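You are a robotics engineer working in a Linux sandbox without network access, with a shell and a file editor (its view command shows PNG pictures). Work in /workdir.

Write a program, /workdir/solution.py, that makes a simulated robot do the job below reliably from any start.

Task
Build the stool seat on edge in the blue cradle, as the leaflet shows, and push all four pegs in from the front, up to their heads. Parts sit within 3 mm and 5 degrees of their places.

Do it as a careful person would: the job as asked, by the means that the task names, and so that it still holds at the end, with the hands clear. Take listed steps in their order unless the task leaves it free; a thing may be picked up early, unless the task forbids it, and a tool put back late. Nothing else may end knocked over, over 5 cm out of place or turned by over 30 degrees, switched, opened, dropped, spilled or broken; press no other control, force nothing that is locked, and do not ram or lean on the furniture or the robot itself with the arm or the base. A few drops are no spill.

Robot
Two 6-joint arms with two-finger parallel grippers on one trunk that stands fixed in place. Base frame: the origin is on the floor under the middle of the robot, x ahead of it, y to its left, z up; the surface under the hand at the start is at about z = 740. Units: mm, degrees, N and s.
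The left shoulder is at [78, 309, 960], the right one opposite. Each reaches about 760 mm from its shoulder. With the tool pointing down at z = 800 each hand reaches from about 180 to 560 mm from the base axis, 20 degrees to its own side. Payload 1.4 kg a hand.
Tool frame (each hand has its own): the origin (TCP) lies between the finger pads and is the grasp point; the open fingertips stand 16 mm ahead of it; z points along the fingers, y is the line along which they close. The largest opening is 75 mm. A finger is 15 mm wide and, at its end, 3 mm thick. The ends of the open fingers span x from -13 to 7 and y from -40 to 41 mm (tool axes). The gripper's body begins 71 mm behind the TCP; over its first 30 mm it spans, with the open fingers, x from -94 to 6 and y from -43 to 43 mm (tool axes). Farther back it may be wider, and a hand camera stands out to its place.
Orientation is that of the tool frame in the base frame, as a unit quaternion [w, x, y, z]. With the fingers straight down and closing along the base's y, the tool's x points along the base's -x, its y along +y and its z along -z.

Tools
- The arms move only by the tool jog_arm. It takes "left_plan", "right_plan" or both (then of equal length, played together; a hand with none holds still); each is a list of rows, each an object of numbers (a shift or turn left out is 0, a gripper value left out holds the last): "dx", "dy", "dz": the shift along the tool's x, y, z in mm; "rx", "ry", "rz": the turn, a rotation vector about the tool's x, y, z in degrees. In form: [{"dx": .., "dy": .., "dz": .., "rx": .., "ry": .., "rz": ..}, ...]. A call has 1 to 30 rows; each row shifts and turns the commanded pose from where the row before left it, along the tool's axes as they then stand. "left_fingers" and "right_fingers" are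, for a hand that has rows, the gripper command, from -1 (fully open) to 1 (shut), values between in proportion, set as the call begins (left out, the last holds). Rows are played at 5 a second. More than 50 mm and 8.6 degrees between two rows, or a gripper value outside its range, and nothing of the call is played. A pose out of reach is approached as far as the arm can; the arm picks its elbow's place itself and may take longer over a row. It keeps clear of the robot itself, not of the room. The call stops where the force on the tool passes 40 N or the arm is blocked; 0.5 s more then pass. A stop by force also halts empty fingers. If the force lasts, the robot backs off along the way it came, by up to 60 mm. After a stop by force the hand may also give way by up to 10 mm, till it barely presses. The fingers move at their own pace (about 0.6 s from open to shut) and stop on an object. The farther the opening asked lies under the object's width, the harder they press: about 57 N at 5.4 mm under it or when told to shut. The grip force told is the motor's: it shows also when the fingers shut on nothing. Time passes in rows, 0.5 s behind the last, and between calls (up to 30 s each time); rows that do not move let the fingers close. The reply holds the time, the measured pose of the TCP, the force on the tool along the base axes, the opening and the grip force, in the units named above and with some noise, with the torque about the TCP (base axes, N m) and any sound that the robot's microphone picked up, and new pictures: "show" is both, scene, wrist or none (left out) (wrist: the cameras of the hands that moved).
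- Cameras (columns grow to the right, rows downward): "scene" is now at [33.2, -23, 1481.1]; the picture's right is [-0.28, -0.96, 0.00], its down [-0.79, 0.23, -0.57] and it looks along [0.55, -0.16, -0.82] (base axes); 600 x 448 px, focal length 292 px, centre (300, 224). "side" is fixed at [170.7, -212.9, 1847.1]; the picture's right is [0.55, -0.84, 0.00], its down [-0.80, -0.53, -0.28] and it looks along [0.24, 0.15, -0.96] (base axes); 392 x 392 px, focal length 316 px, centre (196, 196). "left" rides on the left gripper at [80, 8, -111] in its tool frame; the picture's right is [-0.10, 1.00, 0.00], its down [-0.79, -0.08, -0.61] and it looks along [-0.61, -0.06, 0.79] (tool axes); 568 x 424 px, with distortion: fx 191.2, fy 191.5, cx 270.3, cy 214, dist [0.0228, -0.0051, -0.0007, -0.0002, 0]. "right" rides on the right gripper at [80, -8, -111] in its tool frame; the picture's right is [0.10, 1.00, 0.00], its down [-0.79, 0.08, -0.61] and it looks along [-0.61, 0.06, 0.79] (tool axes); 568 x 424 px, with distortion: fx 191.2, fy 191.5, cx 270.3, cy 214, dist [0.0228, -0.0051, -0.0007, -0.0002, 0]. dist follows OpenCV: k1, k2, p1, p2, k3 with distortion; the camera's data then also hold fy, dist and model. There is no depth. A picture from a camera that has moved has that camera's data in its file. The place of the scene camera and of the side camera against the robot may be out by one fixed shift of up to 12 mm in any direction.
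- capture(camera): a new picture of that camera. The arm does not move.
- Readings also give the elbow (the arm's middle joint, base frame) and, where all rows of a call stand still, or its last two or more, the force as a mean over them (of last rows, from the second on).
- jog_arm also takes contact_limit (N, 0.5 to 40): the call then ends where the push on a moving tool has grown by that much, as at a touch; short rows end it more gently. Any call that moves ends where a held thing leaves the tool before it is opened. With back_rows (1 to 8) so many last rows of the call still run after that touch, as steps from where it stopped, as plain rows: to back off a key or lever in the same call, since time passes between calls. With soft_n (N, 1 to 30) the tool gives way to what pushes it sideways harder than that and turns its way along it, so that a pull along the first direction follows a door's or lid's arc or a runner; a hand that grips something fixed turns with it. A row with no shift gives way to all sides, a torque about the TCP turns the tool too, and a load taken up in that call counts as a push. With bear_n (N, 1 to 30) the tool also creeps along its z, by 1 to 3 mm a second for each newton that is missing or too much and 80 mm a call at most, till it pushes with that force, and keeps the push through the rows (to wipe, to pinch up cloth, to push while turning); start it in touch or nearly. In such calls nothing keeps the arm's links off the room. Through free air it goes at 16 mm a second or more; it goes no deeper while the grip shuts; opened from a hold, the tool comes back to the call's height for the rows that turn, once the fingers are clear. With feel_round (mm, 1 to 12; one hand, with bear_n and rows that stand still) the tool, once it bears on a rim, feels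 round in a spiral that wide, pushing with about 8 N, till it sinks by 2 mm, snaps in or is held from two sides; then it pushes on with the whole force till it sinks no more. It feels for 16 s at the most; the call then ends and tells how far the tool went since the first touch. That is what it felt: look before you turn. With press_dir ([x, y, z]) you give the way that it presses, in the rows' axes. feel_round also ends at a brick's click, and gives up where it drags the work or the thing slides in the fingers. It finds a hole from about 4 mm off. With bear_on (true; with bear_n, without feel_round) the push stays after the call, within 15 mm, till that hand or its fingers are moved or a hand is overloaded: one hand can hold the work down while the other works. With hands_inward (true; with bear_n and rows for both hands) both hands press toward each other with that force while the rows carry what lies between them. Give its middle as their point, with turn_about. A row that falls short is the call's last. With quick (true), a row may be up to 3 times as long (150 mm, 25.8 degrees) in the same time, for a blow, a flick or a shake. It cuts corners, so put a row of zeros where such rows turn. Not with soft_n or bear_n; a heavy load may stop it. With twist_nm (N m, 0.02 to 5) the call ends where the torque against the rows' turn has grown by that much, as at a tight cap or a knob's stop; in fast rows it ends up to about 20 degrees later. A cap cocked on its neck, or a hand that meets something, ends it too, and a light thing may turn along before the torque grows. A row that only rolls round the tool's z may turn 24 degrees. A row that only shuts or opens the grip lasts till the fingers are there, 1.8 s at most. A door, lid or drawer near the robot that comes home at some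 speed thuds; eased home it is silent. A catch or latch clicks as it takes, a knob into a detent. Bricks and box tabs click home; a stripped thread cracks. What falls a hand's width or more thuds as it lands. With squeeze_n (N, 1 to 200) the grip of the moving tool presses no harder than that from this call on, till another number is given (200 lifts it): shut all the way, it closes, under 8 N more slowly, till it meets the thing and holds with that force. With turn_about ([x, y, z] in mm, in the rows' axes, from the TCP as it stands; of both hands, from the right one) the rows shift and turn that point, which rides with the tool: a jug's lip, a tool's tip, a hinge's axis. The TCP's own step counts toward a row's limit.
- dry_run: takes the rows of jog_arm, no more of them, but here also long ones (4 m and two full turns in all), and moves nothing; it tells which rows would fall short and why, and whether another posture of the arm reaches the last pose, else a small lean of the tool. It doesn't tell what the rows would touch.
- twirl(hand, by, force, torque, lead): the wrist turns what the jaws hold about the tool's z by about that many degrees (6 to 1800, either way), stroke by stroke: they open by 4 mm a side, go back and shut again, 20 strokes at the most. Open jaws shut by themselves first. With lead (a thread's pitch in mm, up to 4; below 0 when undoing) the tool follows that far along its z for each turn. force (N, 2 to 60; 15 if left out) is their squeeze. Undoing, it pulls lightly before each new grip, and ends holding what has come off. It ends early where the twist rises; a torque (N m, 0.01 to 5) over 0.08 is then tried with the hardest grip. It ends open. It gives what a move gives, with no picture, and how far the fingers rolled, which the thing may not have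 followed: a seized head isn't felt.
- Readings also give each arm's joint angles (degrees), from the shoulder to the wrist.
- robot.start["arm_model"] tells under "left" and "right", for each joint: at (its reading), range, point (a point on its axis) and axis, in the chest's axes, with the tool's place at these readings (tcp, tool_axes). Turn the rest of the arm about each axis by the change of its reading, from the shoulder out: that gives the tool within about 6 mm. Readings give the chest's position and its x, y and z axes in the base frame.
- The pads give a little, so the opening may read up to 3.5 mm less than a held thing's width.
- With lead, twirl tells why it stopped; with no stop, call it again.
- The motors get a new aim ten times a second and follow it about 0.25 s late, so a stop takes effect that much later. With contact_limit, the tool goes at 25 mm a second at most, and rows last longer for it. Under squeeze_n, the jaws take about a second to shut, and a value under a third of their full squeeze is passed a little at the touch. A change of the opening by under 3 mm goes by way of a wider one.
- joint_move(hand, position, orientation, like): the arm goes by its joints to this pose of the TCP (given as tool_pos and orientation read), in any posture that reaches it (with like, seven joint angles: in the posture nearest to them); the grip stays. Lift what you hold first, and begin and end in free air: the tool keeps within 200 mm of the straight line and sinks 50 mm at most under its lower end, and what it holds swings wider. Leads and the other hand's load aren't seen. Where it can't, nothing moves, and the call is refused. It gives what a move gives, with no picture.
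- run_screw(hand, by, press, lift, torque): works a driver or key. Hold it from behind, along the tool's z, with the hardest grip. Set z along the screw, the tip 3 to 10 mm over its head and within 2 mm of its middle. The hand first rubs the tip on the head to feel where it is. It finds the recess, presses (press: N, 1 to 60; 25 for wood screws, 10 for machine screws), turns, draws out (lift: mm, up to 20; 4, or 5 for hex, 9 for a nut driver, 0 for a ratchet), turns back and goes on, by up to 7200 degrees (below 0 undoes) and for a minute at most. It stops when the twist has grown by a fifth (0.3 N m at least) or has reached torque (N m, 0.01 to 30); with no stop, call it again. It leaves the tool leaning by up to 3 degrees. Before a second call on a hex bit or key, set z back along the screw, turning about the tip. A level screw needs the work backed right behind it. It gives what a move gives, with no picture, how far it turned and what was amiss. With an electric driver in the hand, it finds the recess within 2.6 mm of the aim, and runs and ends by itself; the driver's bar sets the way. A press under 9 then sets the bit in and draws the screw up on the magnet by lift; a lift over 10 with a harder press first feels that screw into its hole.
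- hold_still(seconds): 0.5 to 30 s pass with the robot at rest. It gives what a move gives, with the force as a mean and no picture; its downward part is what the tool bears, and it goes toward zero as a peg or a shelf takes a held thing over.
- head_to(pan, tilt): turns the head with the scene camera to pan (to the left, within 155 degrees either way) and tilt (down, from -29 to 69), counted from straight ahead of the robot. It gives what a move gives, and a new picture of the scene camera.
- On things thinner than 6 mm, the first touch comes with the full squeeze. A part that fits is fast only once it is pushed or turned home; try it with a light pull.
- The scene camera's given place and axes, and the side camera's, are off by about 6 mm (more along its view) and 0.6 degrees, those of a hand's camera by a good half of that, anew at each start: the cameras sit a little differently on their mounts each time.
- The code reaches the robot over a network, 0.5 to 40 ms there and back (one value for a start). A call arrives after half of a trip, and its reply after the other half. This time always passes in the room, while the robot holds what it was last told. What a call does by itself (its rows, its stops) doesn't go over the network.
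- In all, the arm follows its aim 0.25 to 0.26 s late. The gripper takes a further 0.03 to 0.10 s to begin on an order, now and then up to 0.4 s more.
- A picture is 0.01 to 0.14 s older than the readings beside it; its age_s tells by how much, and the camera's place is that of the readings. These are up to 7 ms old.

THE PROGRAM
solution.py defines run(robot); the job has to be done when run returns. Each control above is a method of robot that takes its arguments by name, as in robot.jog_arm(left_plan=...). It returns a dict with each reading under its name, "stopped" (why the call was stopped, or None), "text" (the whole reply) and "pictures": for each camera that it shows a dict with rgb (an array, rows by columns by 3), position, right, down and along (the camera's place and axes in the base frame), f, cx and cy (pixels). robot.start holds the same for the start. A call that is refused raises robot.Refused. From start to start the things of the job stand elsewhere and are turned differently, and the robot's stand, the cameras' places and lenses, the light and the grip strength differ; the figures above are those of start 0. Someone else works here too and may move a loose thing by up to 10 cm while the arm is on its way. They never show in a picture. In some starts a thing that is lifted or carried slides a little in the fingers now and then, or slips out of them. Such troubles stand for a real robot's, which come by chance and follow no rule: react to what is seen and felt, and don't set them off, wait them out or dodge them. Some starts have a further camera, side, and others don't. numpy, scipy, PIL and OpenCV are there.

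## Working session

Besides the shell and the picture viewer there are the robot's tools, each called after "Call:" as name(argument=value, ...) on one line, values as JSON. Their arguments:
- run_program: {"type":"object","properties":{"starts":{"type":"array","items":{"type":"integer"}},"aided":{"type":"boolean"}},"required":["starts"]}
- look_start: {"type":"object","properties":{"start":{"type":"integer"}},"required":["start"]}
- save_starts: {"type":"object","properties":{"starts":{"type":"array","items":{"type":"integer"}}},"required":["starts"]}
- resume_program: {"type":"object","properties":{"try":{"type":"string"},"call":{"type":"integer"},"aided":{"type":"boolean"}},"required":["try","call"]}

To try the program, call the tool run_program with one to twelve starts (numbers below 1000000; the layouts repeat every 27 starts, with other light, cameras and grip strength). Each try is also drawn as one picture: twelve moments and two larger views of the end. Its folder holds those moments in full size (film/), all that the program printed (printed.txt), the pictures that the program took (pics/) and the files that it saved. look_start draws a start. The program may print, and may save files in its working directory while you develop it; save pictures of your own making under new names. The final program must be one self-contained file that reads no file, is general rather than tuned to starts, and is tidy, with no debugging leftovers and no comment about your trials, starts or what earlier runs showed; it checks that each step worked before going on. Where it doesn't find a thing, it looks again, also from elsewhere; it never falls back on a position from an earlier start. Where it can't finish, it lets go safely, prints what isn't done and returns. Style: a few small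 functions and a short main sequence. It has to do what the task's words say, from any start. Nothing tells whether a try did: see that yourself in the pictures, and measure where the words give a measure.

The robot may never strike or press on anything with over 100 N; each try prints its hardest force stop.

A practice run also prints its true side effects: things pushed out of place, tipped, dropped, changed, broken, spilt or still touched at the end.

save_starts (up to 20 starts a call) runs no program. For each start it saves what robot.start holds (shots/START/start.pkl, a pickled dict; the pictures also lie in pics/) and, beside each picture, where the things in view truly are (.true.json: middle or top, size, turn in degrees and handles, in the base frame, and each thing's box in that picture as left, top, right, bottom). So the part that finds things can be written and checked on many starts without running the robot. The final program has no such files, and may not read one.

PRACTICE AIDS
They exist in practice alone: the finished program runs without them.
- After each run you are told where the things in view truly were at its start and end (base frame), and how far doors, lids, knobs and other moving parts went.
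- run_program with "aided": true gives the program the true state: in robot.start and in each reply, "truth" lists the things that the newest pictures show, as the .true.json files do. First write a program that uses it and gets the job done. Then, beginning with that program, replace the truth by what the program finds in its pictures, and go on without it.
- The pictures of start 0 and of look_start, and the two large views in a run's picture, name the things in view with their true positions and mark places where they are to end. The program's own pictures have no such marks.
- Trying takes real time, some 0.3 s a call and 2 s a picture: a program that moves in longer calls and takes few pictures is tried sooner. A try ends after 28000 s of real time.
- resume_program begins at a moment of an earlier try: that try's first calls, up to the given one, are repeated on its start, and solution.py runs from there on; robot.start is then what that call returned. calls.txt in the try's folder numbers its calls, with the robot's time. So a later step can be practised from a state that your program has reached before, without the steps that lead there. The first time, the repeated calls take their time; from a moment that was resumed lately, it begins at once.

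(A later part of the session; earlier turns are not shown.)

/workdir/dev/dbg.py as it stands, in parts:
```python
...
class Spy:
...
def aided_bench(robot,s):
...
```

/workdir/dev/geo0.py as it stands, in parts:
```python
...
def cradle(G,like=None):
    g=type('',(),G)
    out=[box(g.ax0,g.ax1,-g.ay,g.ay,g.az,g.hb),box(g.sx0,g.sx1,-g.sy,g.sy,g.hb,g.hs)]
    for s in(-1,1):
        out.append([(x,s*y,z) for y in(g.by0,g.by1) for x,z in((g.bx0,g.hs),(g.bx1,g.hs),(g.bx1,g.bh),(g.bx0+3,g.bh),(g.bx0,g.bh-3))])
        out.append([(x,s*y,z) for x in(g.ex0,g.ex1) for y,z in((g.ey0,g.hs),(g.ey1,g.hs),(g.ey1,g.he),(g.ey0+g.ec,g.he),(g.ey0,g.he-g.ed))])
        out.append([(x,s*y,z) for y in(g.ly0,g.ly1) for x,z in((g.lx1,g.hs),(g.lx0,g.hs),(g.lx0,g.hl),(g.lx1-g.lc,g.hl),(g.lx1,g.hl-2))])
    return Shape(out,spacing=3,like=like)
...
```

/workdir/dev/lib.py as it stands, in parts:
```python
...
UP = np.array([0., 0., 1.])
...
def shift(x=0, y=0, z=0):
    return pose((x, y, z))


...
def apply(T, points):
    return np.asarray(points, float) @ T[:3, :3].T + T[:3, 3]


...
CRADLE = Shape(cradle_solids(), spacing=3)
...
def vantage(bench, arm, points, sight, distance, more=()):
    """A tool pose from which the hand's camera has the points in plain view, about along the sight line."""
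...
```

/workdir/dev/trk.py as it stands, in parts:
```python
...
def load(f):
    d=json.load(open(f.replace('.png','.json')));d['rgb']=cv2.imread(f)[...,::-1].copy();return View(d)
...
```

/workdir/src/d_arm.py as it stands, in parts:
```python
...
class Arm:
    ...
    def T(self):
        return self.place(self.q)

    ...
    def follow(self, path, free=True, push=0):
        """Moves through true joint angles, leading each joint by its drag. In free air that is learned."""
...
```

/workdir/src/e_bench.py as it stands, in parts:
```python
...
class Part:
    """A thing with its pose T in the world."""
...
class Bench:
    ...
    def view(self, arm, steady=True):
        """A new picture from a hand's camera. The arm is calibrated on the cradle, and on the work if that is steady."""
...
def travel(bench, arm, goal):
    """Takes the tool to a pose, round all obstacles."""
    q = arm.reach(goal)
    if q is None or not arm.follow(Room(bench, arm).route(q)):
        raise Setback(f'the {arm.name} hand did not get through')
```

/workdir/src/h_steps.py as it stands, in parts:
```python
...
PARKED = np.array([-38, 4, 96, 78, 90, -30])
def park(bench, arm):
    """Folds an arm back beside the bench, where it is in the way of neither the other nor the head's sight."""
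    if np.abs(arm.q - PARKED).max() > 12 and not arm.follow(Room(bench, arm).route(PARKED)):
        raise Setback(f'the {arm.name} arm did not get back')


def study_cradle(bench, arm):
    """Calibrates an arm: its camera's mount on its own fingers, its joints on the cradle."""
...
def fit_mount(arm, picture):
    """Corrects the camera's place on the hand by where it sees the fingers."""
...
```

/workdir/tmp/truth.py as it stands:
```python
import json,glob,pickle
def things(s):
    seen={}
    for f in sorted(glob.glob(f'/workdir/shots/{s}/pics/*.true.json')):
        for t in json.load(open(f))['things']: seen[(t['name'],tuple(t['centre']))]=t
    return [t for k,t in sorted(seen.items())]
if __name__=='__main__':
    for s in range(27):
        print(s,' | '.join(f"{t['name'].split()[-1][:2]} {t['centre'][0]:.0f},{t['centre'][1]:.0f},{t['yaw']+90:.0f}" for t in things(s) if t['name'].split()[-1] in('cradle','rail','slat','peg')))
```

```bash
cd /workdir && cat src/g_grasps.py src/h_steps.py
```

```text
# ---------------------------------------------------------------- choosing grasps

class Grasp:
    """A pose T of the tool in a part's axes, the width it holds and how little it is liked."""

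    def __init__(self, T, width, cost):
        self.T, self.width, self.cost = T, width, cost


def leaning(back, up, lean):
    """The tool at a point of the x-z plane, closing along y, its fingers leaning from down toward +x."""
    return shift(-back, 0, up) @ turn(y=180 - lean)


GRASPS = {
    RAIL: [Grasp(side @ leaning(back, 21 - width / 2 - max(lean - 40, 0) / 10 if width > 24 else 5 - max(lean - 40, 0) / 10, lean), width,
                 abs(lean - 20) / 30 + abs(back - 5) / 30 + (width > 24))
           for side, width in ((turn(z=90), 24), (turn(y=90) @ turn(z=90), 30))
           for lean in (-20, 0, 20, 35, 48, 60, 70) for back in (-55, -20, 0, 20, 55)],
    SLAT: [Grasp(leaning(back, up - 109, lean), 54, abs(lean - 68) / 10 + abs(up - 86) / 20 + abs(back - 4) / 5)
           for lean, up in ((68, 86), (63, 84), (68, 96), (74, 98)) for back in (4, 8, 12.5)],
    PEG: [Grasp(leaning(20.5, up, lean), 14, abs(lean - 45) / 8) for lean, up in ((45, 12), (38, 12.5), (52, 11))],
}


def way_in(part_T, grasp, shape):
    """The direction in which the open hand comes up to a part."""
    if shape is SLAT and abs(part_T[2, 2]) > .7:
        return (part_T @ grasp.T)[:3, 2]
    return -UP


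def strain(room, T, offsets, width):
    """How awkward the tool's pose T is, together with these shifts of it; infinite where it can't be."""
    q, worst = None, 0
    for offset in [np.zeros(3), *offsets]:
        q = room.arm.reach(shift(*offset) @ T, q)
        gap = -1 if q is None else room.clearance(q, width, load=False)
        if gap < 0:
            return np.inf
        worst = max(worst, max(0, 25 - room.arm.leeway(q)) / 10 + max(0, 45 - q[2]) / 20 + max(0, 3 - gap) / 3)
    return worst


def least(options):
    """The cheapest of some (cost, ...) options, or None if all are impossible."""
    best = min(options, key=lambda option: option[0], default=None)
    return best if best and best[0] < np.inf else None


def picks(bench, part, arm, grasps):
    """For each grasp that can pick the part up: its strain and the fitting one of the part's like poses."""
    foot = apply(inv(bench.cradle.T) @ part.T, part.shape.points)[:, 2].min()
    room = Room(bench, arm, floor=min(BOARD, foot), alone=True)
    found = {grasp: least((strain(room, T @ grasp.T, (-60 * way_in(T, grasp, part.shape), 45 * UP), gape(grasp)), T)
                          for T in part.T @ SYMMETRIES[part.shape] if (T @ grasp.T)[2, 2] < -.15) for grasp in grasps}
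    return {grasp: best for grasp, best in found.items() if best}


def placings(bench, joint, arm):
    """For each grasp that can put a part into the joint: its strain and the part's pose there."""
    seat = bench.seat(joint)
    room = Room(bench, arm, more=[(joint.shape, seat)], floor=0, alone=True)
    back = -(joint.depth + 12) * bench.way(joint)
    found = {grasp: least((strain(room, seat @ S @ grasp.T, [back], grasp.width + 6), S)
                          for S in SYMMETRIES[joint.shape] if (seat @ S @ grasp.T)[2, 2] < -.15)
             for grasp in GRASPS[joint.shape]}
    return {grasp: best for grasp, best in found.items() if best}


def gape(grasp):
    return min(OPEN, max(48, grasp.width + 26))


def meeting(bench, shape, giver, gives, taker, takes):
    """The best (cost, giver's grasp, taker's grasp, the part's pose, its like pose) for a hand-over."""
    options = []
    rooms = [Room(bench, arm, alone=True) for arm in (giver, taker)]
    pairs = [(gives[give] + takes[take], give, take, S) for give in gives for take in takes for S in SYMMETRIES[shape]
             if hands_apart(giver, give.T, gape(give), taker, S @ take.T, gape(take))]
    for cost, give, take, S in sorted(pairs, key=lambda pair: pair[0])[:12]:
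        for _ in range(40):
            pointing = turn(z=RNG.uniform(10, 70) * np.sign(-giver.pivots[0, 1])) @ turn(y=RNG.uniform(100, 170))
            T = shift(*RNG.uniform((330, -90, 960), (430, 90, 1100))) @ pointing @ turn(z=RNG.uniform(-120, 120)) @ inv(give.T)
            total = cost + strain(rooms[1], T @ S @ take.T, [-60 * (T @ S @ take.T)[:3, 2]], gape(take))
            if total < np.inf:
                options.append((total + strain(rooms[0], T @ give.T, [-50 * (T @ give.T)[:3, 2]], gape(give)), give, take, T, S))
    return least(options)


def hands_apart(a, A, width_a, b, B, width_b):
    """Whether two hands at these poses keep clear of each other."""
    one, two = a.hand_balls(width_a, A)[:, None], b.hand_balls(width_b, B)
    return (norm(one[..., :3] - two[:, :3], axis=2) - one[..., 3] - two[:, 3]).min() > 12


def vantage(bench, arm, points, sight, distance, more=()):
    """A tool pose from which the hand's camera has the points in plain view, about along the sight line."""
    spot, room, options = np.mean(points, 0), Room(bench, arm, more), []
    heading = np.degrees(np.arctan2(*(spot - arm.pivots[0])[1::-1]))
    for _ in range(1500):
        R = turn(z=heading + RNG.normal() * 30) @ leaning(0, 0, RNG.uniform(-10, 100)) @ turn(z=RNG.normal() * 25)
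        x, y, far = RNG.normal() * .3, RNG.uniform(-.7, -.1), RNG.uniform(1, 2)
        ray = (R @ arm.mount)[:3, :3] @ (x, y, 1) / norm((x, y, 1))
        T = shift(*spot - far * distance * ray - (R @ arm.mount)[:3, 3]) @ R
        options.append((4 * norm(ray - sight / norm(sight)) + 3 * (far - 1) + 1.5 * np.hypot(x, y + .35), T))
    other = bench.other(arm)
    blockers, best = bench.standing() + hand_bodies(other.T, other.width), (np.inf, None)
    for cost, T in sorted(options, key=lambda option: option[0]):
        if cost > best[0]:
            break
        q, camera = arm.reach(T), T @ arm.mount
        if q is not None and room.clearance(q, OPEN) > 20:
            x, y, z = apply(inv(camera), points).T
            hidden = np.any([np.abs(x) > 1.25 * z, np.abs(y) > z, *(shape.hides(apply(inv(P), camera[:3, 3]), apply(inv(P), points))
                                                                  for shape, P in blockers + hand_bodies(T, OPEN))], 0)
            best = least([best, (cost + strain(room, T, [], OPEN) + 6 * hidden.mean(), T)]) or best
    return best[1]


# ---------------------------------------------------------------- picking and handing over

PARKED = np.array([-38, 4, 96, 78, 90, -30])


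def park(bench, arm):
    """Folds an arm back beside the bench, where it is in the way of neither the other nor the head's sight."""
    if np.abs(arm.q - PARKED).max() > 12 and not arm.follow(Room(bench, arm).route(PARKED)):
        raise Setback(f'the {arm.name} arm did not get back')


def study_cradle(bench, arm):
    """Calibrates an arm: its camera's mount on its own fingers, its joints on the cradle."""
    mounts = []
    for height, lean, heading, roll in ((210, 25, 1, 0), (130, 45, .3, 25), (150, 30, .8, -40), (100, 55, .7, 0)):
        towards = bench.cradle.T[:2, 3] - arm.pivots[0, :2]
        facing = shift(*bench.cradle.T[:3, 3]) @ turn(z=heading * np.degrees(np.arctan2(towards[1], towards[0])))
        T = next((T for back in (50, 90, 20, 130, 170, 210) for T in [facing @ leaning(back, height, lean) @ turn(z=roll)]
                  if strain(Room(bench, arm, floor=60), T, [], OPEN) < 2), None)
        if T is not None:
            travel(bench, arm, T)
            bench.view(arm)


def fit_mount(arm, picture):
    """Corrects the camera's place on the hand by where it sees the fingers."""
    view = View(picture)
    view.T = arm.mount
    fingers = Shape([], [((FINGER_OUTLINE + (0, arm.width / 2, 0)) * (1, s, 1), (1, 0, 0)) for s in SIDES], 1.5)
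    fit = Fit(view, [(fingers, EYE)], arm.mount, spread(4, .3), guesses=400)
    print('mount', arm.name, fit.twist.round(1), round(fit.quality, 2))  #dbg
    if fit.quality > .55:
        arm.mount = inv(fit.move) @ arm.mount


def sight(bench, arm, part, doubt):
    """Looks at a part that is to be picked."""
    if not bench.refit(bench.view(arm), part, doubt):
        raise Setback('the part is not where it was')


def close_on(bench, arm, part, grasp, way):
    """Brings the open hand round a part, guided by its camera, and shuts it."""
    arm.fingers(gape(grasp))
    for back, doubt in ((90, spread(6, 6, 1.5, .5, .5, 3)), (40, spread(1.5, .7))):
        T = next((T for k in (1, .7, .5) for T in [shift(*-k * back * way) @ part.T @ grasp.T]
                  if strain(Room(bench, arm), T, [], arm.width) < np.inf), None)
        if T is None:
            raise Setback('the part cannot be reached')
        travel(bench, arm, T)
        sight(bench, arm, part, doubt)
    for _ in range(3):
        arm.settle(part.T @ grasp.T, way)
        sight(bench, arm, part, spread(1.5, .5))
        miss = untwist(inv(part.T @ grasp.T) @ arm.T)
        print('  miss', miss.round(1))  #dbg
        if norm(miss[:3] * (1, .6, 1)) < 2.7 and norm(miss[3:]) < 2:
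            break
    arm.fingers(0)
    if not -5 < arm.width - grasp.width < 2.5:
        raise Setback(f'the fingers closed to {arm.width:.0f} mm, not on the part')
    arm.held, arm.grip, arm.grip_cov = part, between_pads(inv(arm.T) @ part.T), spread(1.5, .6, 1.5, 2.5, 1, 1)


def between_pads(grip):
    """A part's pose in the tool's axes once the pads have centred and squared it."""
    normal = grip[:3, np.argmax(np.abs(grip[1, :3]))]
    grip = turn(*np.degrees(np.cross(normal * np.sign(normal[1]), (0, 1, 0)))) @ grip
    return shift(y=-grip[1, 3]) @ grip


def pick(bench, arm, part, grasp):
    close_on(bench, arm, part, grasp, way_in(part.T, grasp, part.shape))
    bench.loose.remove(part)
    arm.slide(45 * UP, free=False)


def track_load(bench, arm, view, doubt=0):
    """Corrects the pose of the part in a hand by a view; it may have slid in the fingers."""
    part, T = arm.held, arm.T
    for slip in (spread(.4, .2, .4, .4, .7, .3), spread(6, 1, 6, 2, 8, 2)):
        fit = Fit(view, [(part.shape, T @ arm.grip)], T, arm.grip_cov + slip + doubt, bench.standing())
        note(view, 'held', fit, [(part.shape, fit.move @ T @ arm.grip)], bench.standing())  #dbg
        if fit.found:
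            arm.grip, arm.grip_cov = twist(fit.twist) @ arm.grip, fit.cov
            return True
    return False


def hand_over(bench, giver, taker, take, T, like):
    """Holds the part out at T; the other hand takes it, and the first one lets go."""
    part = giver.held
    travel(bench, giver, T @ inv(giver.grip))
    track_load(bench, giver, bench.view(giver))
    part.T = giver.T @ giver.grip @ like
    giver.held = None
    bench.loose.append(part)
    try:
        close_on(bench, taker, part, take, (part.T @ take.T)[:3, 2])
    finally:
        bench.loose.remove(part)
        giver.held, giver.grip = part, inv(giver.T) @ part.T
    giver.held = None
    giver.fingers(giver.width + 30)
    giver.slide(-50 * giver.T[:3, 2])


# ---------------------------------------------------------------- putting in

def find_work(bench, joint, view, arm):
    """How the parts that a joint goes into have moved from their rest, as an arm's view shows it."""
    bench.sway = EYE
    if not joint.hosts:
        return EYE
    foot = bench.seat(BOTTOM)
    A = adjoint(inv(arm.T) @ foot)
    play = spread(.7, .7, .2, .1, 2.5 if TOP in joint.hosts else .5, .3)
    fit = bench.fit(view, joint.hosts, arm.T, arm.doubt() + A @ play @ A.T)
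    if not fit.found:
        raise Setback('the work is not to be seen in its place')
    return fit.move


def observe(bench, joint, arm, eyes):
    """Looks at the held part and at what it is to go into; gives how far it has to go, and how far it is off."""
    sways, seen = [], False
    for eye in eyes:
        view = bench.view(eye, steady=TOP not in joint.hosts)
        sways.append(find_work(bench, joint, view, eye))
        bench.sway, view.T = sways[0], sways[0] @ inv(sways[-1]) @ view.T
        seen |= track_load(bench, arm, view, (eye is not arm) * arm.doubt())
        print('    ', eye.name[0], untwist(inv(bench.seat(joint)) @ arm.T @ arm.grip).round(1), np.round(bench.offset(joint, arm.T @ arm.grip), 1), 'sway', untwist(inv(bench.cradle.T @ joint.T) @ sways[-1] @ bench.cradle.T @ joint.T).round(1))  #dbg
    if not seen:
        raise Setback('the part is not to be seen in the hand')
    return bench.offset(joint, arm.T @ arm.grip)


def short_of(bench, joint, arm, togo):
    """The pose of the tool that leaves its part so far short of the seat."""
    return bench.seat(joint) @ shift(*-togo * joint.axis) @ inv(arm.grip)


def line_up(bench, joint, arm, eyes):
    """Brings the held part's leading end to rest right before its opening."""
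    observe(bench, joint, arm, eyes)
    for attempt in range(7):
        arm.settle(short_of(bench, joint, arm, joint.depth + (7 if attempt == 0 else 4)), bench.way(joint))
        togo, aside = observe(bench, joint, arm, eyes)
        if aside < 1.1 + attempt / 10:
            break
    return togo


def shaken(arm, path):
    """The joint path with a tremble that keeps the joints, and the parts that rub, from sticking."""
    return [q + s * RNG.choice(SIDES, 6) * (.1, .1, .15, .3, .3, .3) for q in path for s in SIDES] + [path[-1]] * 2


def push_in(bench, joint, arm, eyes, togo, enough):
    """Pushes the held part in, step by step, till it is far enough or goes no further."""
    stalls = 0
    for _ in range(14):
        before = arm.T
        path = arm.line(short_of(bench, joint, arm, max(togo - 7, enough - 3) - 3 * stalls), 2.5)
        arm.follow(shaken(arm, path) if stalls else path, free=False)
        togo, _ = observe(bench, joint, arm, eyes)
        stalls = stalls + 1 if (arm.T - before)[:3, 3] @ bench.way(joint) < 2 else 0
        print('  push', round(togo, 1), stalls, bench.robot.last[arm.name + '_ft_force'], truth_near(bench, joint))  #dbg
        if togo < enough or stalls > 2:
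            break
    return togo
```

```bash
cd /workdir && cat dev/dbg.py dev/build.py dev/fake.py dev/replay.py; for i in 1 2 3 4 5 6 7 8 9; do echo "--- x$i"; cat dev/x$i.py; done
```

```text
import sys,pickle,os,time,atexit
np.set_printoptions(suppress=True,precision=2,linewidth=200)
DBG=dict(n=0,log=[],verbose=True)
def note(view,what,fit,bodies,others):
    if not hasattr(view,'im'):
        DBG['n']+=1;view.n=DBG['n'];view.lines=0
        view.im=(255*cv2.resize(view.image[...,::-1],None,fx=2.5,fy=2.5,interpolation=cv2.INTER_CUBIC).clip(0,1)**.85).astype(np.uint8)
    nm={id(s):n for n,s in dict(RAIL=RAIL,SLAT=SLAT,PEG=PEG,CRADLE=CRADLE,SOCKET=SOCKET,PALM=PALM,F0=FINGERS[0],F1=FINGERS[1]).items()};enc=lambda B:[(nm.get(id(s)),T) for s,T in B]
    a=getattr(view,'arm',None)
    rec=dict(n=view.n,what=what,T=view.T,focal=view.focal,centre=view.centre,dist=view.distortion,bodies=enc(bodies),others=enc(others),blockers=enc(view.blockers),q=fit.quality,w=fit.weight,twist=fit.twist,cov=fit.cov)
    if view.lines==0: rec['jpg']=cv2.imencode('.png',view.raw)[1]
    if a: rec.update(arm=a.name,reading=a.reading,side=a.side,aim=a.aim,mount=a.mount,load=a.held is not None)
    rec['truth']=DBG.get('truth')
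    pickle.dump(rec,open('views.pkl','ab'))
    if what=='near': bodies=bodies[:0] or bodies
    col=dict(fixed=(0,255,0),part=(255,0,255),held=(255,0,0)).get(what,(0,0,255))
    for u in outline(view,bodies,others)[1]: cv2.circle(view.im,tuple(np.round(((u+.5)*2.5-.5)*16).astype(int)),12,col,-1,cv2.LINE_AA,4)
    t=f'{what} q{fit.quality:.2f} w{fit.weight:.0f} {fit.twist.round(1)}'
    cv2.putText(view.im,f'{view.n} '+t,(8,view.im.shape[0]-12-24*view.lines),0,.7,col,2);view.lines+=1
    os.makedirs('ov',exist_ok=True);cv2.imwrite(f'ov/{view.n:03d}.jpg',view.im,[1,90])
    open('fits.txt','a').write(f'{view.n} {t}\n')
def jlog(a,path,run,free):
    e=a.q-path[-1];J=a.chain(a.q)[2]
    pickle.dump(dict(arm=a.name,q=a.q,lead=a.aim-a.reading,side=a.side,run=run,free=free,e=e,n=len(path),last=path[-1]-path[-2] if len(path)>1 else 0*e,load=a.held is not None),open('joints.pkl','ab'))
    open('fits.txt','a').write(f'     {a.name[0]} e={e.round(2)} side={a.side.astype(int)} run={run.round(1)} -> {(a.T[:3,:3]@(J@e)[:3]).round(1)}\n')
class Spy:
    def __init__(s,r): s.r=r;s.start=r.start;s.Refused=r.Refused;s.n=0;s.last=r.start
    def __getattr__(s,k):
        f=getattr(s.r,k)
        def g(**a):
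            o=f(**a);s.n+=1;s.last=o;DBG['truth']=[(t['name'],t['centre'],t['yaw'],t['tilt']) for t in o.get('truth') or []]
            open('fits.txt','a').write(f'  call {s.n} {k} t={o.get("t")} {o.get("stopped") or ""} {[x for x in o if "sound" in x or "reach" in x or "hear" in x]} w={o.get("left_width")},{o.get("right_width")}\n')
            return o
        return g
def snap(bench,name):
    r=bench.robot
    for o in [bench]+bench.arms: o.robot=None
    names={id(j):i for i,j in enumerate(JOINTS)};sh={id(s):n for n,s in dict(RAIL=RAIL,SLAT=SLAT,PEG=PEG,CRADLE=CRADLE,SOCKET=SOCKET).items()}
    class P(pickle.Pickler):
        def persistent_id(s,o): return ('J',names[id(o)]) if id(o) in names else ('S',sh[id(o)]) if id(o) in sh else ('C',o.__name__) if o is Bench or o is Arm or o is Part else None
    P(open(f'snap_{name}.pkl','wb')).dump(bench)
    for o in [bench]+bench.arms: o.robot=r
    print('SNAP',name,'call',r.n)
def unsnap(f,robot):
    class U(pickle.Unpickler):
        def persistent_load(s,k): return JOINTS[k[1]] if k[0]=='J' else globals()[k[1]]
    b=U(open(f,'rb')).load()
    for o in [b]+b.arms: o.robot=robot
    if isinstance(b.built,dict): b.built=list(b.built);b.sway=EYE
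    return b
def truth(robot,kind):
    return [(t['centre'],t['yaw'],t['tilt']) for t in robot.last.get('truth',[]) if kind in t['name']]
def aided_bench(robot,s):
    sys.path.insert(0,'/workdir/tmp');from truth import things
    b=Bench(robot)
    for t in things(s):
        k=t['name'].split()[-1];T=shift(*t['centre'])@turn(z=t['yaw']+90)
        if k=='cradle': b.cradle=Part(CRADLE,shift(0,0,-30)@T)
        if k in('rail','slat','peg'): b.loose.append(Part(dict(rail=RAIL,slat=SLAT,peg=PEG)[k],T))
    b.sockets=[Part(SOCKET,p.T) for p in b.loose if p.shape is SLAT]
    return b
def choose(b,j):
    opts=[];P={a:placings(b,j,a) for a in b.arms}
    for p in [p for p in b.loose if p.shape is j.shape]:
        for a in b.arms:
            for g,(c,T) in picks(b,p,a,P[a]).items(): opts.append((c+P[a][g][0]+g.cost,p,a,g,T,P[a][g][1]))
    return least(opts)
def fetch(b,j,o=None):
    c,p,a,g,T,S=o or choose(b,j);print(j.name,round(c,1),a.name,g.T[:3,3],p.T[:3,3])
    park(b,b.other(a));p.T=T;pick(b,a,p,g)
    a.grip=a.grip@inv(S)
    g=a.grip;track_load(b,a,b.view(a));print('  grip change',untwist(inv(g)@a.grip).round(1))
    travel(b,a,shift(*-(j.depth+25)*b.way(j))@b.seat(j)@inv(a.grip))
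    return a

def truth_near(b,j):
    C=b.cradle.T;out=[]
    for n,c,yaw,tilt in DBG.get('truth') or []:
        k=n.split()[-1];l=apply(inv(C),c)
        if any(dict(rail=RAIL,slat=SLAT,peg=PEG).get(k) is x.shape and norm(l-x.T[:3,3])<45 for x in [j]+j.hosts[:1]): out.append(f'{k}{l.round().astype(int)}{tilt}')
    return ' '.join(out)
import glob,sys
src=''.join(open(f).read() for f in sorted(glob.glob('/workdir/src/[a-y]_*.py')))
if len(sys.argv)>1 and sys.argv[1]=='final':
    src=''.join(l for l in src.splitlines(True) if not l.rstrip().endswith('#dbg'))
    open('/workdir/solution.py','w').write(src)
else:
    open('/workdir/dev/lib.py','w').write(src)
    open('/workdir/solution.py','w').write(src+''.join('\n'+open('/workdir/dev/'+f+'.py').read() for f in sys.argv[1:]))
import sys,pickle,time; sys.path[:0]=['/workdir/dev','/workdir/tmp']
from lib import *
from truth import things
np.set_printoptions(suppress=True,precision=1,linewidth=200)
CR={8:(507,-20),9:(557,-70),10:(507,-70),11:(507,30),15:(507,80),16:(507,-70),17:(507,-20),18:(507,-20),19:(507,-70),21:(507,80),22:(557,30),26:(507,80)}
def true_parts(s):
    out=[];cr=None
    for t in things(s):
        k=t['name'].split()[-1];T=shift(*t['centre'])@turn(z=t['yaw']+90)
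        if k=='cradle': cr=shift(0,0,-30)@T
        if k=='rail': out.append(Part(RAIL,T@turn(y=90*(t['tilt']>45))))
        if k=='slat': out.append(Part(SLAT,T))
        if k=='peg': out.append(Part(PEG,T))
    return Part(CRADLE,cr if cr is not None else shift(*CR[s],740)),out
def fake(s):
    class R: start=pickle.load(open(f'/workdir/shots/{s}/start.pkl','rb'))
    b=Bench(R);b.cradle,b.loose=true_parts(s);b.sockets=[Part(SOCKET,p.T) for p in b.loose if p.shape is SLAT]
    return b
import sys,pickle,time; sys.path[:0]=['/workdir/dev','/workdir/tmp']
import lib
from lib import *
from mont import mont
np.set_printoptions(suppress=True,precision=2,linewidth=200)
SH=dict(RAIL=RAIL,SLAT=SLAT,PEG=PEG,CRADLE=CRADLE,SOCKET=SOCKET,PALM=PALM,F0=FINGERS[0],F1=FINGERS[1])
def loadall(f):
    out=[];h=open(f,'rb')
    while True:
        try: out.append(pickle.load(h))
        except EOFError: return out
def records(run,want=lambda r:True):
    raw={};out=[]
    for r in loadall(f'/workdir/runs/{run}/views.pkl'):
        if 'jpg' in r: raw[r['n']]=r['jpg']
        if not want(r): continue
        T=r['T'];v=View(dict(rgb=cv2.imdecode(raw[r['n']],1),position=T[:3,3],right=T[:3,0],down=T[:3,1],along=T[:3,2],f=r['focal'][0],fy=r['focal'][1],cx=r['centre'][0],cy=r['centre'][1],dist=r['dist']))
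        r['names']=[n for n,T in r['bodies']];r['run']=run
        for k in('bodies','others','blockers'): r[k]=[(SH[n],T) for n,T in r[k] if n]
        v.blockers=r['blockers'];r['view']=v;out.append(r)
    return out
def draw(v,bodies,others=(),s=3,im=None,col=(0,255,0),crop=None):
    if im is None: im=(255*cv2.resize(v.image[...,::-1],None,fx=s,fy=s,interpolation=cv2.INTER_CUBIC).clip(0,1)**.85).astype(np.uint8)
    px=outline(v,bodies,others)[1]
    for u in px: cv2.circle(im,tuple(np.round(((u+.5)*s-.5)*16).astype(int)),12,col,-1,cv2.LINE_AA,4)
    if crop:
        c=np.clip((px.mean(0)*s).astype(int),crop,np.array(im.shape[1::-1])-crop);im=im[c[1]-crop:c[1]+crop,c[0]-crop:c[0]+crop]
    return im
--- x1
def run(robot):
    robot=Spy(robot);b=aided_bench(robot,1)
    for a in b.arms: fit_mount(a,robot.start['pictures'][a.name])
    for a in b.arms:
        park(b,b.other(a));study_cradle(b,a);print(a.errors[OFFSET],a.errors[BACKLASH],a.errors[SAG],a.errors[BASE],a.bias,a.drag)
    snap(b,'cal')
    j=BOTTOM;a=fetch(b,j);snap(b,'rail')
    grip=line_up(b,j,a);way=j.way(b)
    for d in(8,10,12,6):
        a.follow(a.line(shift(*d*way)@a.T,3),free=False)
        grip=observe(b,j,a,None);print('push',untwist(inv(j.seat(b))@a.T@grip).round(1),robot.last[a.name+'_ft_force'],truth(robot,'rail'))
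    a.fingers(a.width+14);p=a.held;a.held=None;a.slide(60*UP)
    b.refit(b.view(a),p,spread(2,1));print('seat',untwist(inv(j.seat(b))@p.T),truth(robot,'rail'));b.built[j]=p
    snap(b,'bottom')
--- x2
def run(robot):
    robot=Spy(robot);b=unsnap('/workdir/runs/010_start1/snap_bottom.pkl',robot)
    for a in b.arms: a.errors[BASE]+=[-.7,0,4.8]
    b.built[BOTTOM].T=BOTTOM.seat(b)
    for j in SLATS:
        a=fetch(b,j);snap(b,j.name.split()[0])
        grip=line_up(b,j,a);way=j.way(b)
        for d in(8,10,12,6):
            a.follow(a.line(shift(*d*way)@a.T,3),free=False)
            grip=observe(b,j,a,None);print('push',untwist(inv(j.seat(b))@a.T@grip).round(1),robot.last[a.name+'_ft_force'],[t for t in truth(robot,'slat') if t[0][1]<150][-1:])
        a.fingers(a.width+8);p=a.held;a.held=None;a.slide(-60*a.T[:3,2])
        b.built[j]=p;b.refit(b.view(a),p,spread(3,1));print('seat',untwist(inv(j.seat(b))@p.T))
    snap(b,'slats')
--- x3
def run(robot):
    robot=Spy(robot);b=unsnap('/workdir/runs/012_start1/snap_slats.pkl',robot)
    for j in SLATS: b.built[j].T=j.seat(b)
    j=TOP;L,R=b.arms;p=[p for p in b.loose if p.shape is RAIL][0]
    park(b,L)
    P=placings(b,j,L);K=picks(b,p,R,GRASPS[RAIL])
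    c,give,take,T,like=meeting(b,RAIL,R,{g:c+g.cost for g,(c,_) in K.items()},L,{g:c+g.cost for g,(c,S) in P.items()})
    print(c,untwist(give.T),untwist(take.T),T)
    p.T=K[give][1];pick(b,R,p,give)
    held_pose(b,R,b.view(R));print('  grip change',untwist(inv(R.T@R.grip)@p.T).round(1))
    snap(b,'picked')
    hand_over(b,R,L,take,T,like)
    L.grip=L.grip@inv(P[take][1])
    held_pose(b,L,b.view(L));print('  grip change',untwist(inv(L.T@L.grip)@p.T).round(1));L.grip=inv(L.T)@p.T
    park(b,R)
    travel(b,L,shift(*-(j.depth+25)*j.way(b))@j.seat(b)@inv(L.grip))
    seat=j.seat(b)
    V=vantage(b,R,apply(seat,[(-13,y,z) for y in(-87,0,87) for z in (0,20,40)]),seat[:3,0]+.15*UP,190);print(V)
    R.fingers(OPEN);travel(b,R,V)
    snap(b,'top')
    for w in (None,R):
        g=observe(b,j,L,w);print(untwist(inv(j.seat(b))@L.T@g).round(1),truth(robot,'rail'))
--- x4
def run(robot):
    robot=Spy(robot);b=unsnap('/workdir/runs/013_start1/snap_top.pkl',robot)
    j=TOP;L,R=b.arms;a=L
    grip=line_up(b,j,a,R);way=j.way(b)
    snap(b,'lined')
    for d in(6,6,8,10,6):
        a.follow(a.line(shift(*d*way)@a.T,3),free=False)
        grip=observe(b,j,a,R);print('push',untwist(inv(j.seat(b))@a.T@grip).round(1),robot.last[a.name+'_ft_force'],truth(robot,'rail')[0])
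    a.fingers(a.width+14);p=a.held;a.held=None;a.slide(60*UP)
    b.built[j]=p;b.refit(b.view(R),p,spread(1,1,6,2,1,1),j.seat(b));print('seat',untwist(inv(j.seat(b))@p.T),truth(robot,'rail'))
    snap(b,'railed')
--- x5
def run(robot):
    robot=Spy(robot);b=unsnap('/workdir/runs/014_start1/snap_railed.pkl',robot)
    b.built[BOTTOM].T=shift(508,-20,789)
    for j in JOINTS[1:5]: b.built[j].T=j.seat(b)
    j=PEGS[1];a=fetch(b,j);w=b.other(a);seat=j.seat(b)
    side=np.sign((w.pivots[0]-seat[:3,3])@seat[:3,1])
    V=vantage(b,w,apply(a.T@a.grip,[(5,0,0),(20,0,0),(45,0,0)]),seat[:3,0]*.6-side*seat[:3,1]-.5*UP,160);print(V)
    w.fingers(OPEN);travel(b,w,V)
    snap(b,'peg')
    line_up(b,j,a,w);way=j.way(b)
    snap(b,'lined')
    for d in(6,6,8,10,6):
        a.follow(a.line(shift(*d*way)@a.T,3),free=False)
        observe(b,j,a,w);print('push',robot.last[a.name+'_ft_force'],[t for t in truth(robot,'peg') if t[0][2]>770])
    snap(b,'pushed')
--- x6
def run(robot):
    robot=Spy(robot);b=unsnap('/workdir/runs/015_start1/snap_pushed.pkl',robot)
    j=PEGS[1];a,w=b.arms;way=j.way(b);p=a.held;p.T=a.T@a.grip;a.held=None;b.built[j]=p
    def look():
        near=[b.built[BOTTOM]];del b.built[j];v=b.view(w,near);b.built[j]=p
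        b.refit(v,p,spread(4,.3,.3,1,1,1));print(untwist(inv(j.seat(b))@p.T).round(1),robot.last['left_ft_force'],[t for t in truth(robot,'peg')+truth(robot,'rail') if t[0][2]>770],[(k,v) for k,v in robot.last.items() if 'sound' in k])
    a.fingers(a.width+12);look();a.slide(-35*way);a.fingers(0);look()
    P=j.seat(b)@leaning(22.5+16.3,12,45)
    a.settle(shift(*-12*way)@P,way);look()
    snap(b,'prod')
    for d in(6,6,6,6,6):
        a.follow(a.line(shift(*d*way)@a.T,3),free=False);print(robot.last['text'][-200:] if 'click' in robot.last['text'] else '',untwist(inv(P)@a.T).round(1));look()
    a.slide(-25*way);look()
    snap(b,'home')
--- x7
def run(robot):
    robot=Spy(robot);b=unsnap('/workdir/runs/016_start1/snap_home.pkl',robot)
    b.built[PEGS[1]].T=PEGS[1].seat(b)
    for p in b.loose: p.cov=spread(2,2,.5,.3,.3,2)
    j=PEGS[2];a=fetch(b,j);w=b.other(a);seat=j.seat(b)
    side=np.sign((w.pivots[0]-seat[:3,3])@seat[:3,1])
    V=vantage(b,w,apply(a.T@a.grip,[(5,0,0),(20,0,0),(45,0,0)]),seat[:3,0]*.6-side*seat[:3,1]-.3*UP,160);print(V)
    w.fingers(OPEN);travel(b,w,V)
    snap(b,'peg')
    line_up(b,j,a,w);way=j.way(b)
    snap(b,'lined')
    for d in(5,5,5,5,5):
        a.follow(a.line(shift(*d*way)@a.T,3),free=False)
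        b.view(w);print('push',(a.T@a.grip)[:3,3].round(1),robot.last[a.name+'_ft_force'],[t for t in truth(robot,'peg')+truth(robot,'rail')+truth(robot,'cradle') if t[0][2]>765])
    snap(b,'pushed')
--- x8
def run(robot):
    robot=Spy(robot);b=unsnap('/workdir/runs/018_start1/snap_lined.pkl',robot)
    j=PEGS[2];w,a=b.arms
    togo,_=observe(b,j,a,[a,w])
    push_in(b,j,a,[a,w],togo,6)
    snap(b,'pushed')
    a.fingers(a.width+12);b.view(w);print(truth_near(b,j));a.held=None;a.slide(-45*b.way(j));b.view(w);print(truth_near(b,j))
    snap(b,'let')
--- x9
def run(robot):
    robot=Spy(robot);b=Bench(robot);out=dict(start=robot.start['pictures'],wrist=[])
    for a in b.arms: fit_mount(a,robot.start['pictures'][a.name])
    for a in b.arms: a.follow(np.linspace(a.q,PARKED,12)[1:])
    pan,tilt=robot.start['head pan, tilt']
    r=robot.head_to(pan=pan,tilt=tilt);out['scene']=r['pictures']['scene'];out['truth']=r['truth']
    for t in r['truth']:
        k=t['name'].split()[-1];T=shift(*t['centre'])@turn(z=t['yaw']+90)
        if k=='cradle': b.cradle=Part(CRADLE,shift(0,0,-30)@T)
        if k in('rail','slat','peg'): b.loose.append(Part(dict(rail=RAIL,slat=SLAT,peg=PEG)[k],T))
    b.sockets=[Part(SOCKET,p.T) for p in b.loose if p.shape is SLAT]
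    pan=np.degrees(np.arctan2(*b.cradle.T[1::-1,3]));out['scene2']=robot.head_to(pan=pan,tilt=56)['pictures']['scene']
    for a,s in zip(b.arms,(1,-1)):
        study_cradle(b,a)
        pts=apply(b.cradle.T,[(x,s*y,25) for x in(-120,0,120) for y in(180,310,440)])
        V=vantage(b,a,pts,b.cradle.T[:3,0]*.4-UP,330);travel(b,a,V);v=b.view(a)
        out['wrist'].append(dict(robot.last['pictures'][a.name],T=v.T,hands=[(x.T,x.width) for x in b.arms]))
        park(b,a)
    print([a.errors[OFFSET].round(1) for a in b.arms],[l.split()[2] for l in open('fits.txt') if 'fixed' in l])
    pickle.dump(out,open('survey.pkl','wb'))
```

View /workdir/start0/pics/000_scene.png

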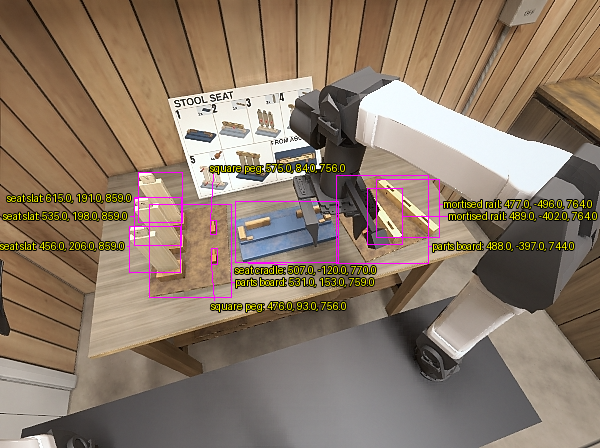

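```bash
cd /workdir && cat tmp/truth.py tmp/mont.py tmp/crop.py; ls runs; ls runs/020_start3; ls shots/3 shots/3/pics; cat shots/3/pics/*scene*.true.json | head -c 2500
```

```text
import json,glob,pickle
def things(s):
    seen={}
    for f in sorted(glob.glob(f'/workdir/shots/{s}/pics/*.true.json')):
        for t in json.load(open(f))['things']: seen[(t['name'],tuple(t['centre']))]=t
    return [t for k,t in sorted(seen.items())]
if __name__=='__main__':
    for s in range(27):
        print(s,' | '.join(f"{t['name'].split()[-1][:2]} {t['centre'][0]:.0f},{t['centre'][1]:.0f},{t['yaw']+90:.0f}" for t in things(s) if t['name'].split()[-1] in('cradle','rail','slat','peg')))
import sys,cv2,numpy as np
def mont(files,out,cols,scale=1,labels=None):
    ims=[cv2.imread(f) if isinstance(f,str) else f for f in files]
    ims=[cv2.resize(i,None,fx=scale,fy=scale,interpolation=cv2.INTER_CUBIC if scale>1 else cv2.INTER_AREA) for i in ims]
    h=max(i.shape[0] for i in ims);w=max(i.shape[1] for i in ims)
    rows=(len(ims)+cols-1)//cols
    M=np.zeros((rows*h,cols*w,3),np.uint8)
    for k,i in enumerate(ims):
        M[k//cols*h:k//cols*h+i.shape[0],k%cols*w:k%cols*w+i.shape[1]]=i
        if labels: cv2.putText(M,str(labels[k]),(k%cols*w+4,k//cols*h+16),0,0.55,(0,255,0),2)
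    cv2.imwrite(out,M)
if __name__=='__main__':
    mont(sys.argv[4:],sys.argv[1],int(sys.argv[2]),float(sys.argv[3]),[f.split('/')[-1] for f in sys.argv[4:]])
import sys,cv2,numpy as np
def crop(f,x0,y0,x1,y1,s,gain=1.0,flip=False,grid=True):
    im=cv2.imread(f) if isinstance(f,str) else f
    M=np.array([[s,0,-(x0-0.5)*s-0.5],[0,s,-(y0-0.5)*s-0.5]],float)
    o=cv2.warpAffine(im,M,(int((x1-x0)*s),int((y1-y0)*s)),flags=cv2.INTER_CUBIC)
    o=(255*(o/255.)**(1/gain)).astype(np.uint8)
    if grid:
        for x in range((x0+19)//20*20,x1,20):
            X=int((x-x0+.5)*s);cv2.line(o,(X,0),(X,8),(0,255,0),1);cv2.putText(o,str(x),(X+2,18),0,0.4,(0,255,0),1)
        for y in range((y0+19)//20*20,y1,20):
            Y=int((y-y0+.5)*s);cv2.line(o,(0,Y),(8,Y),(0,255,0),1);cv2.putText(o,str(y),(10,Y+4),0,0.4,(0,255,0),1)
    return o[::-1,::-1].copy() if flip else o
003_start1
004_start9
005_start9
006_start9
007_start9
008_start8
008_start9
009_start1
010_start1
011_start1
012_start1
013_start1
014_start1
015_start1
016_start1
017_start1
018_start1
019_start1
020_start2
020_start25
020_start3
calls.txt
film
film.png
fits.txt
joints.pkl
ov
pics
printed.txt
solution.py
survey.pkl
views.pkl
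shots/3:
pics
start.pkl

shots/3/pics:
000_left.json
000_left.png
000_left.true.json
000_right.json
000_right.png
000_right.true.json
000_scene.json
000_scene.png
000_scene.true.json
000_side.json
000_side.png
000_side.true.json
{"time_s": 0.0, "things": [{"name": "seat slat", "centre": [512.0, -15.0, 859.0], "size": [54.0, 14.0, 218.0], "yaw": -135.0, "tilt": 0, "foot_top_z": [750.0, 968.0], "box": [144, 240, 189, 286]}, {"name": "seat slat", "centre": [569.0, -72.0, 859.0], "size": [54.0, 14.0, 218.0], "yaw": -135.0, "tilt": 0, "foot_top_z": [750.0, 968.0], "box": [159, 213, 199, 261]}, {"name": "seat slat", "centre": [625.0, -128.0, 859.0], "size": [54.0, 14.0, 218.0], "yaw": -135.0, "tilt": 0, "foot_top_z": [750.0, 968.0], "box": [173, 190, 209, 238]}, {"name": "mortised rail", "centre": [116.0, -720.0, 755.0], "size": [230.0, 24.0, 30.0], "yaw": -52.0, "tilt": 0, "foot_top_z": [740.0, 770.0], "box": [451, 268, 465, 291]}, {"name": "square peg", "centre": [456.0, -114.0, 756.0], "size": [14.0, 14.0, 45.0], "yaw": -135.0, "tilt": 90, "foot_top_z": [749.0, 763.0], "box": [218, 274, 226, 290]}, {"name": "square peg", "centre": [199.0, -451.0, 756.0], "size": [14.0, 14.0, 45.0], "yaw": -133.0, "tilt": 90, "foot_top_z": [749.0, 763.0], "box": [371, 275, 377, 290]}, {"name": "mortised rail", "centre": [355.0, -548.0, 764.0], "size": [230.0, 24.0, 30.0], "yaw": -120.0, "tilt": 0, "foot_top_z": [749.0, 779.0], "box": [323, 221, 397, 239]}, {"name": "square peg", "centre": [527.0, -185.0, 756.0], "size": [14.0, 14.0, 45.0], "yaw": -135.0, "tilt": 90, "foot_top_z": [749.0, 763.0], "box": [229, 246, 236, 260]}, {"name": "square peg", "centre": [272.0, -518.0, 756.0], "size": [14.0, 14.0, 45.0], "yaw": -133.0, "tilt": 90, "foot_top_z": [749.0, 763.0], "box": [369, 246, 375, 260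]}, {"name": "seat cradle", "centre": [380.0, -337.0, 770.0], "size": [280.0, 140.0, 60.0], "yaw": -135.0, "tilt": 0, "foot_top_z": [740.0, 800.0], "box": [251, 235, 351, 288]}, {"name": "parts board", "centre": [191.0, -532.0, 744.0], "size": [210.0, 270.0, 9.0], "yaw": -133.0, "tilt": 0, "foot_top_z": [740.0, 749.0], "box": [357, 233, 441, 320]}, {"name": "seat leaflet", "centre": [585.0, -542.0, 873.0], "size": [420.0, 193.0, 265.0], "yaw": -135.0, "tilt": 0, "foot_top_z": [740.0, 1005.0], "box": [250, 115, 385, 220]}]}
```

```bash
cd /workdir && cat > dev/x9.py <<'EOF'
def which(robot):
    for s in range(27):
        st=pickle.load(open(f'/workdir/shots/{s}/start.pkl','rb'))
        if np.allclose(st['left_tool_pos'],robot.start['left_tool_pos'],atol=.5) and np.allclose(st['pictures']['scene']['position'],robot.start['pictures']['scene']['position'],atol=.5): return s
CR={8:(507,-20),9:(557,-70),10:(507,-70),11:(507,30),15:(507,80),16:(507,-70),17:(507,-20),18:(507,-20),19:(507,-70),21:(507,80),22:(557,30),26:(507,80)}
def run(robot):
    robot=Spy(robot);s=which(robot);b=aided_bench(robot,s);out=dict(s=s,start=robot.start['pictures'],wrist=[])
    if b.cradle is None: b.cradle=Part(CRADLE,shift(*CR[s],740))
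    for a in b.arms: fit_mount(a,robot.start['pictures'][a.name])
    for a in b.arms: a.follow(np.linspace(a.q,PARKED,12)[1:])
    pan,tilt=robot.start['head pan, tilt']
    r=robot.head_to(pan=pan,tilt=tilt);out['scene']=r['pictures']['scene'];out['truth']=r['truth'];out['hands']=[(x.T,x.width) for x in b.arms]
    pan=np.degrees(np.arctan2(*b.cradle.T[1::-1,3]));out['scene2']=robot.head_to(pan=pan,tilt=56)['pictures']['scene']
    for a,s in zip(b.arms,(1,-1)):
        study_cradle(b,a)
        pts=apply(b.cradle.T,[(x,s*y,25) for x in(-120,0,120) for y in(180,310,440)])
        V=vantage(b,a,pts,b.cradle.T[:3,0]*.4-UP,330);travel(b,a,V);v=b.view(a)
        out['wrist'].append(dict(robot.last['pictures'][a.name],T=v.T,hands=[(x.T,x.width) for x in b.arms],truth=robot.last['truth']))
        park(b,a)
    print([l.split()[2][1:] for l in open('fits.txt') if 'fixed' in l])
    pickle.dump(out,open('survey.pkl','wb'))
EOF
sed -i "/print('mount'/d" src/h_steps.py; python3 dev/build.py dbg x9; python3 tmp/truth.py | cut -c1-260
```

```text
0 ra 477,-496,107 | ra 489,-402,97 | cr 507,-120,0 | sl 456,206,-5 | sl 535,198,-5 | sl 615,191,-5 | pe 431,-338,7 | pe 476,93,-5 | pe 531,-327,7 | pe 575,84,-5
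1 ra 481,-316,77 | ra 514,-384,68 | cr 507,-20,0 | sl 431,316,7 | sl 511,326,7 | sl 590,335,7 | pe 448,-237,-13 | pe 474,211,7 | pe 546,-258,-13 | pe 573,222,7
2 ra 367,-116,193 | ra 469,-506,-78 | cr 507,-120,0 | sl 420,247,-1 | sl 500,246,-1 | sl 580,245,-1 | pe 449,136,-1 | pe 472,-328,3 | pe 549,135,-1 | pe 572,-324,3
3 ra 116,-720,38 | ra 355,-548,-30 | cr 380,-337,-45 | sl 512,-15,-45 | sl 569,-72,-45 | sl 625,-128,-45 | pe 199,-451,-43 | pe 272,-518,-43 | pe 456,-114,-45 | pe 527,-185,-45
4 ra 498,-315,78 | ra 524,-208,87 | cr 507,80,0 | sl 397,434,5 | sl 476,441,5 | sl 556,448,5 | pe 436,327,5 | pe 479,-135,-3 | pe 536,336,5 | pe 578,-141,-3
5 ra 489,-429,80 | ra 524,-508,266 | cr 507,-120,0 | sl 424,204,-4 | sl 504,197,-4 | sl 583,191,-4 | pe 446,92,-4 | pe 453,-351,-10 | pe 545,84,-4 | pe 551,-369,-10
6 ra 463,-438,65 | ra 507,-307,100 | cr 507,-20,0 | sl 408,326,8 | sl 487,337,8 | sl 566,348,8 | pe 447,-247,10 | pe 453,221,8 | pe 546,-230,10 | pe 552,235,8
7 ra 491,-450,265 | ra 565,-349,-78 | cr 507,-20,0 | sl 406,293,1 | sl 486,294,1 | sl 566,295,1 | pe 435,-220,1 | pe 438,184,1 | pe 535,-218,1 | pe 537,185,1
8 ra 470,-407,243 | ra 517,-303,87 | sl 452,339,-1 | sl 532,337,-1 | sl 612,335,-1 | pe 472,-230,-3 | pe 479,228,-1 | pe 572,-236,-3 | pe 579,226,-1
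9 ra 507,-410,90 | ra 507,-342,90 | sl 460,286,-5 | sl 540,279,-5 | sl 619,273,-5 | pe 458,-272,0 | pe 481,174,-5 | pe 558,-272,0 | pe 580,165,-5
10 ra 524,-484,126 | ra 529,-359,97 | sl 437,259,5 | sl 517,267,5 | sl 596,274,5 | pe 471,-296,7 | pe 478,153,5 | pe 570,-284,7 | pe 577,162,5
11 ra 445,-253,83 | ra 499,-354,-79 | sl 415,395,-5 | sl 495,387,-5 | sl 574,380,-5 | pe 435,282,-5 | pe 464,-194,-2 | pe 535,273,-5 | pe 564,-197,-2
12 ra 521,-333,77 | ra 554,-498,99 | cr 507,-20,0 | sl 460,340,-8 | sl 539,330,-8 | sl 618,319,-8 | pe 429,-219,-2 | pe 475,227,-8 | pe 529,-223,-2 | pe 574,214,-8
13 ra 450,-407,246 | ra 456,-292,-81 | cr 507,-20,0 | sl 415,301,11 | sl 494,316,11 | sl 573,331,11 | pe 454,-231,4 | pe 466,198,11 | pe 553,-224,4 | pe 564,217,11
14 ra 424,-463,77 | ra 424,-277,74 | cr 507,-70,0 | sl 420,298,-9 | sl 499,286,-9 | sl 578,273,-9 | pe 433,184,-9 | pe 448,-321,-13 | pe 532,169,-9 | pe 545,-345,-13
15 ra 497,-232,71 | ra 563,-388,92 | sl 424,406,0 | sl 504,406,0 | sl 584,405,0 | pe 454,296,0 | pe 472,-149,-19 | pe 554,295,0 | pe 567,-182,-19
16 ra 430,-450,-88 | ra 594,-362,76 | sl 391,277,4 | sl 471,283,4 | sl 551,289,4 | pe 429,170,4 | pe 460,-294,0 | pe 529,177,4 | pe 560,-294,0
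17 ra 452,-278,-83 | ra 545,-405,59 | sl 415,297,15 | sl 492,318,15 | sl 570,339,15 | pe 457,-226,-1 | pe 473,199,15 | pe 557,-228,-1 | pe 569,225,15
18 ra 506,-437,26 | ra 521,-300,91 | sl 430,323,-10 | sl 509,309,-10 | sl 587,294,-10 | pe 440,210,-10 | pe 471,-231,1 | pe 538,191,-10 | pe 571,-230,1
19 ra 375,-211,163 | ra 451,-494,53 | sl 383,252,6 | sl 463,260,6 | sl 542,268,6 | pe 424,146,6 | pe 442,-274,-6 | pe 524,156,6 | pe 542,-283,-6
20 ra 383,-270,183 | ra 480,-461,116 | cr 507,-20,0 | sl 427,336,-9 | sl 507,324,-9 | sl 586,312,-9 | pe 441,223,-9 | pe 462,-230,1 | pe 540,208,-9 | pe 562,-228,1
21 ra 451,-302,69 | ra 521,-254,74 | sl 388,399,9 | sl 468,411,9 | sl 547,423,9 | pe 435,295,9 | pe 492,-173,-16 | pe 534,310,9 | pe 588,-200,-16
22 ra 563,-350,97 | ra 620,-229,-83 | sl 466,386,-3 | sl 546,382,-3 | sl 626,378,-3 | pe 452,-209,7 | pe 491,275,-3 | pe 551,-197,7 | pe 590,270,-3
23 ra 433,-385,72 | ra 509,-340,79 | cr 507,-20,0 | sl 435,323,11 | sl 514,338,11 | sl 592,354,11 | pe 474,-261,-11 | pe 487,221,11 | pe 572,-281,-11 | pe 585,240,11
24 ra 466,-437,251 | ra 482,-342,87 | cr 507,-20,0 | sl 401,310,14 | sl 478,330,14 | sl 556,350,14 | pe 436,-270,-3 | pe 458,211,14 | pe 536,-275,-3 | pe 555,236,14
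25 ra 438,-435,239 | ra 485,-324,92 | cr 507,-20,0 | sl 413,306,9 | sl 492,318,9 | sl 571,330,9 | pe 434,-256,2 | pe 460,202,9 | pe 534,-253,2 | pe 559,217,9
26 ra 507,-200,90 | ra 560,-391,259 | sl 396,414,1 | sl 476,416,1 | sl 555,418,1 | pe 428,305,1 | pe 457,-130,0 | pe 528,307,1 | pe 557,-130,0
```

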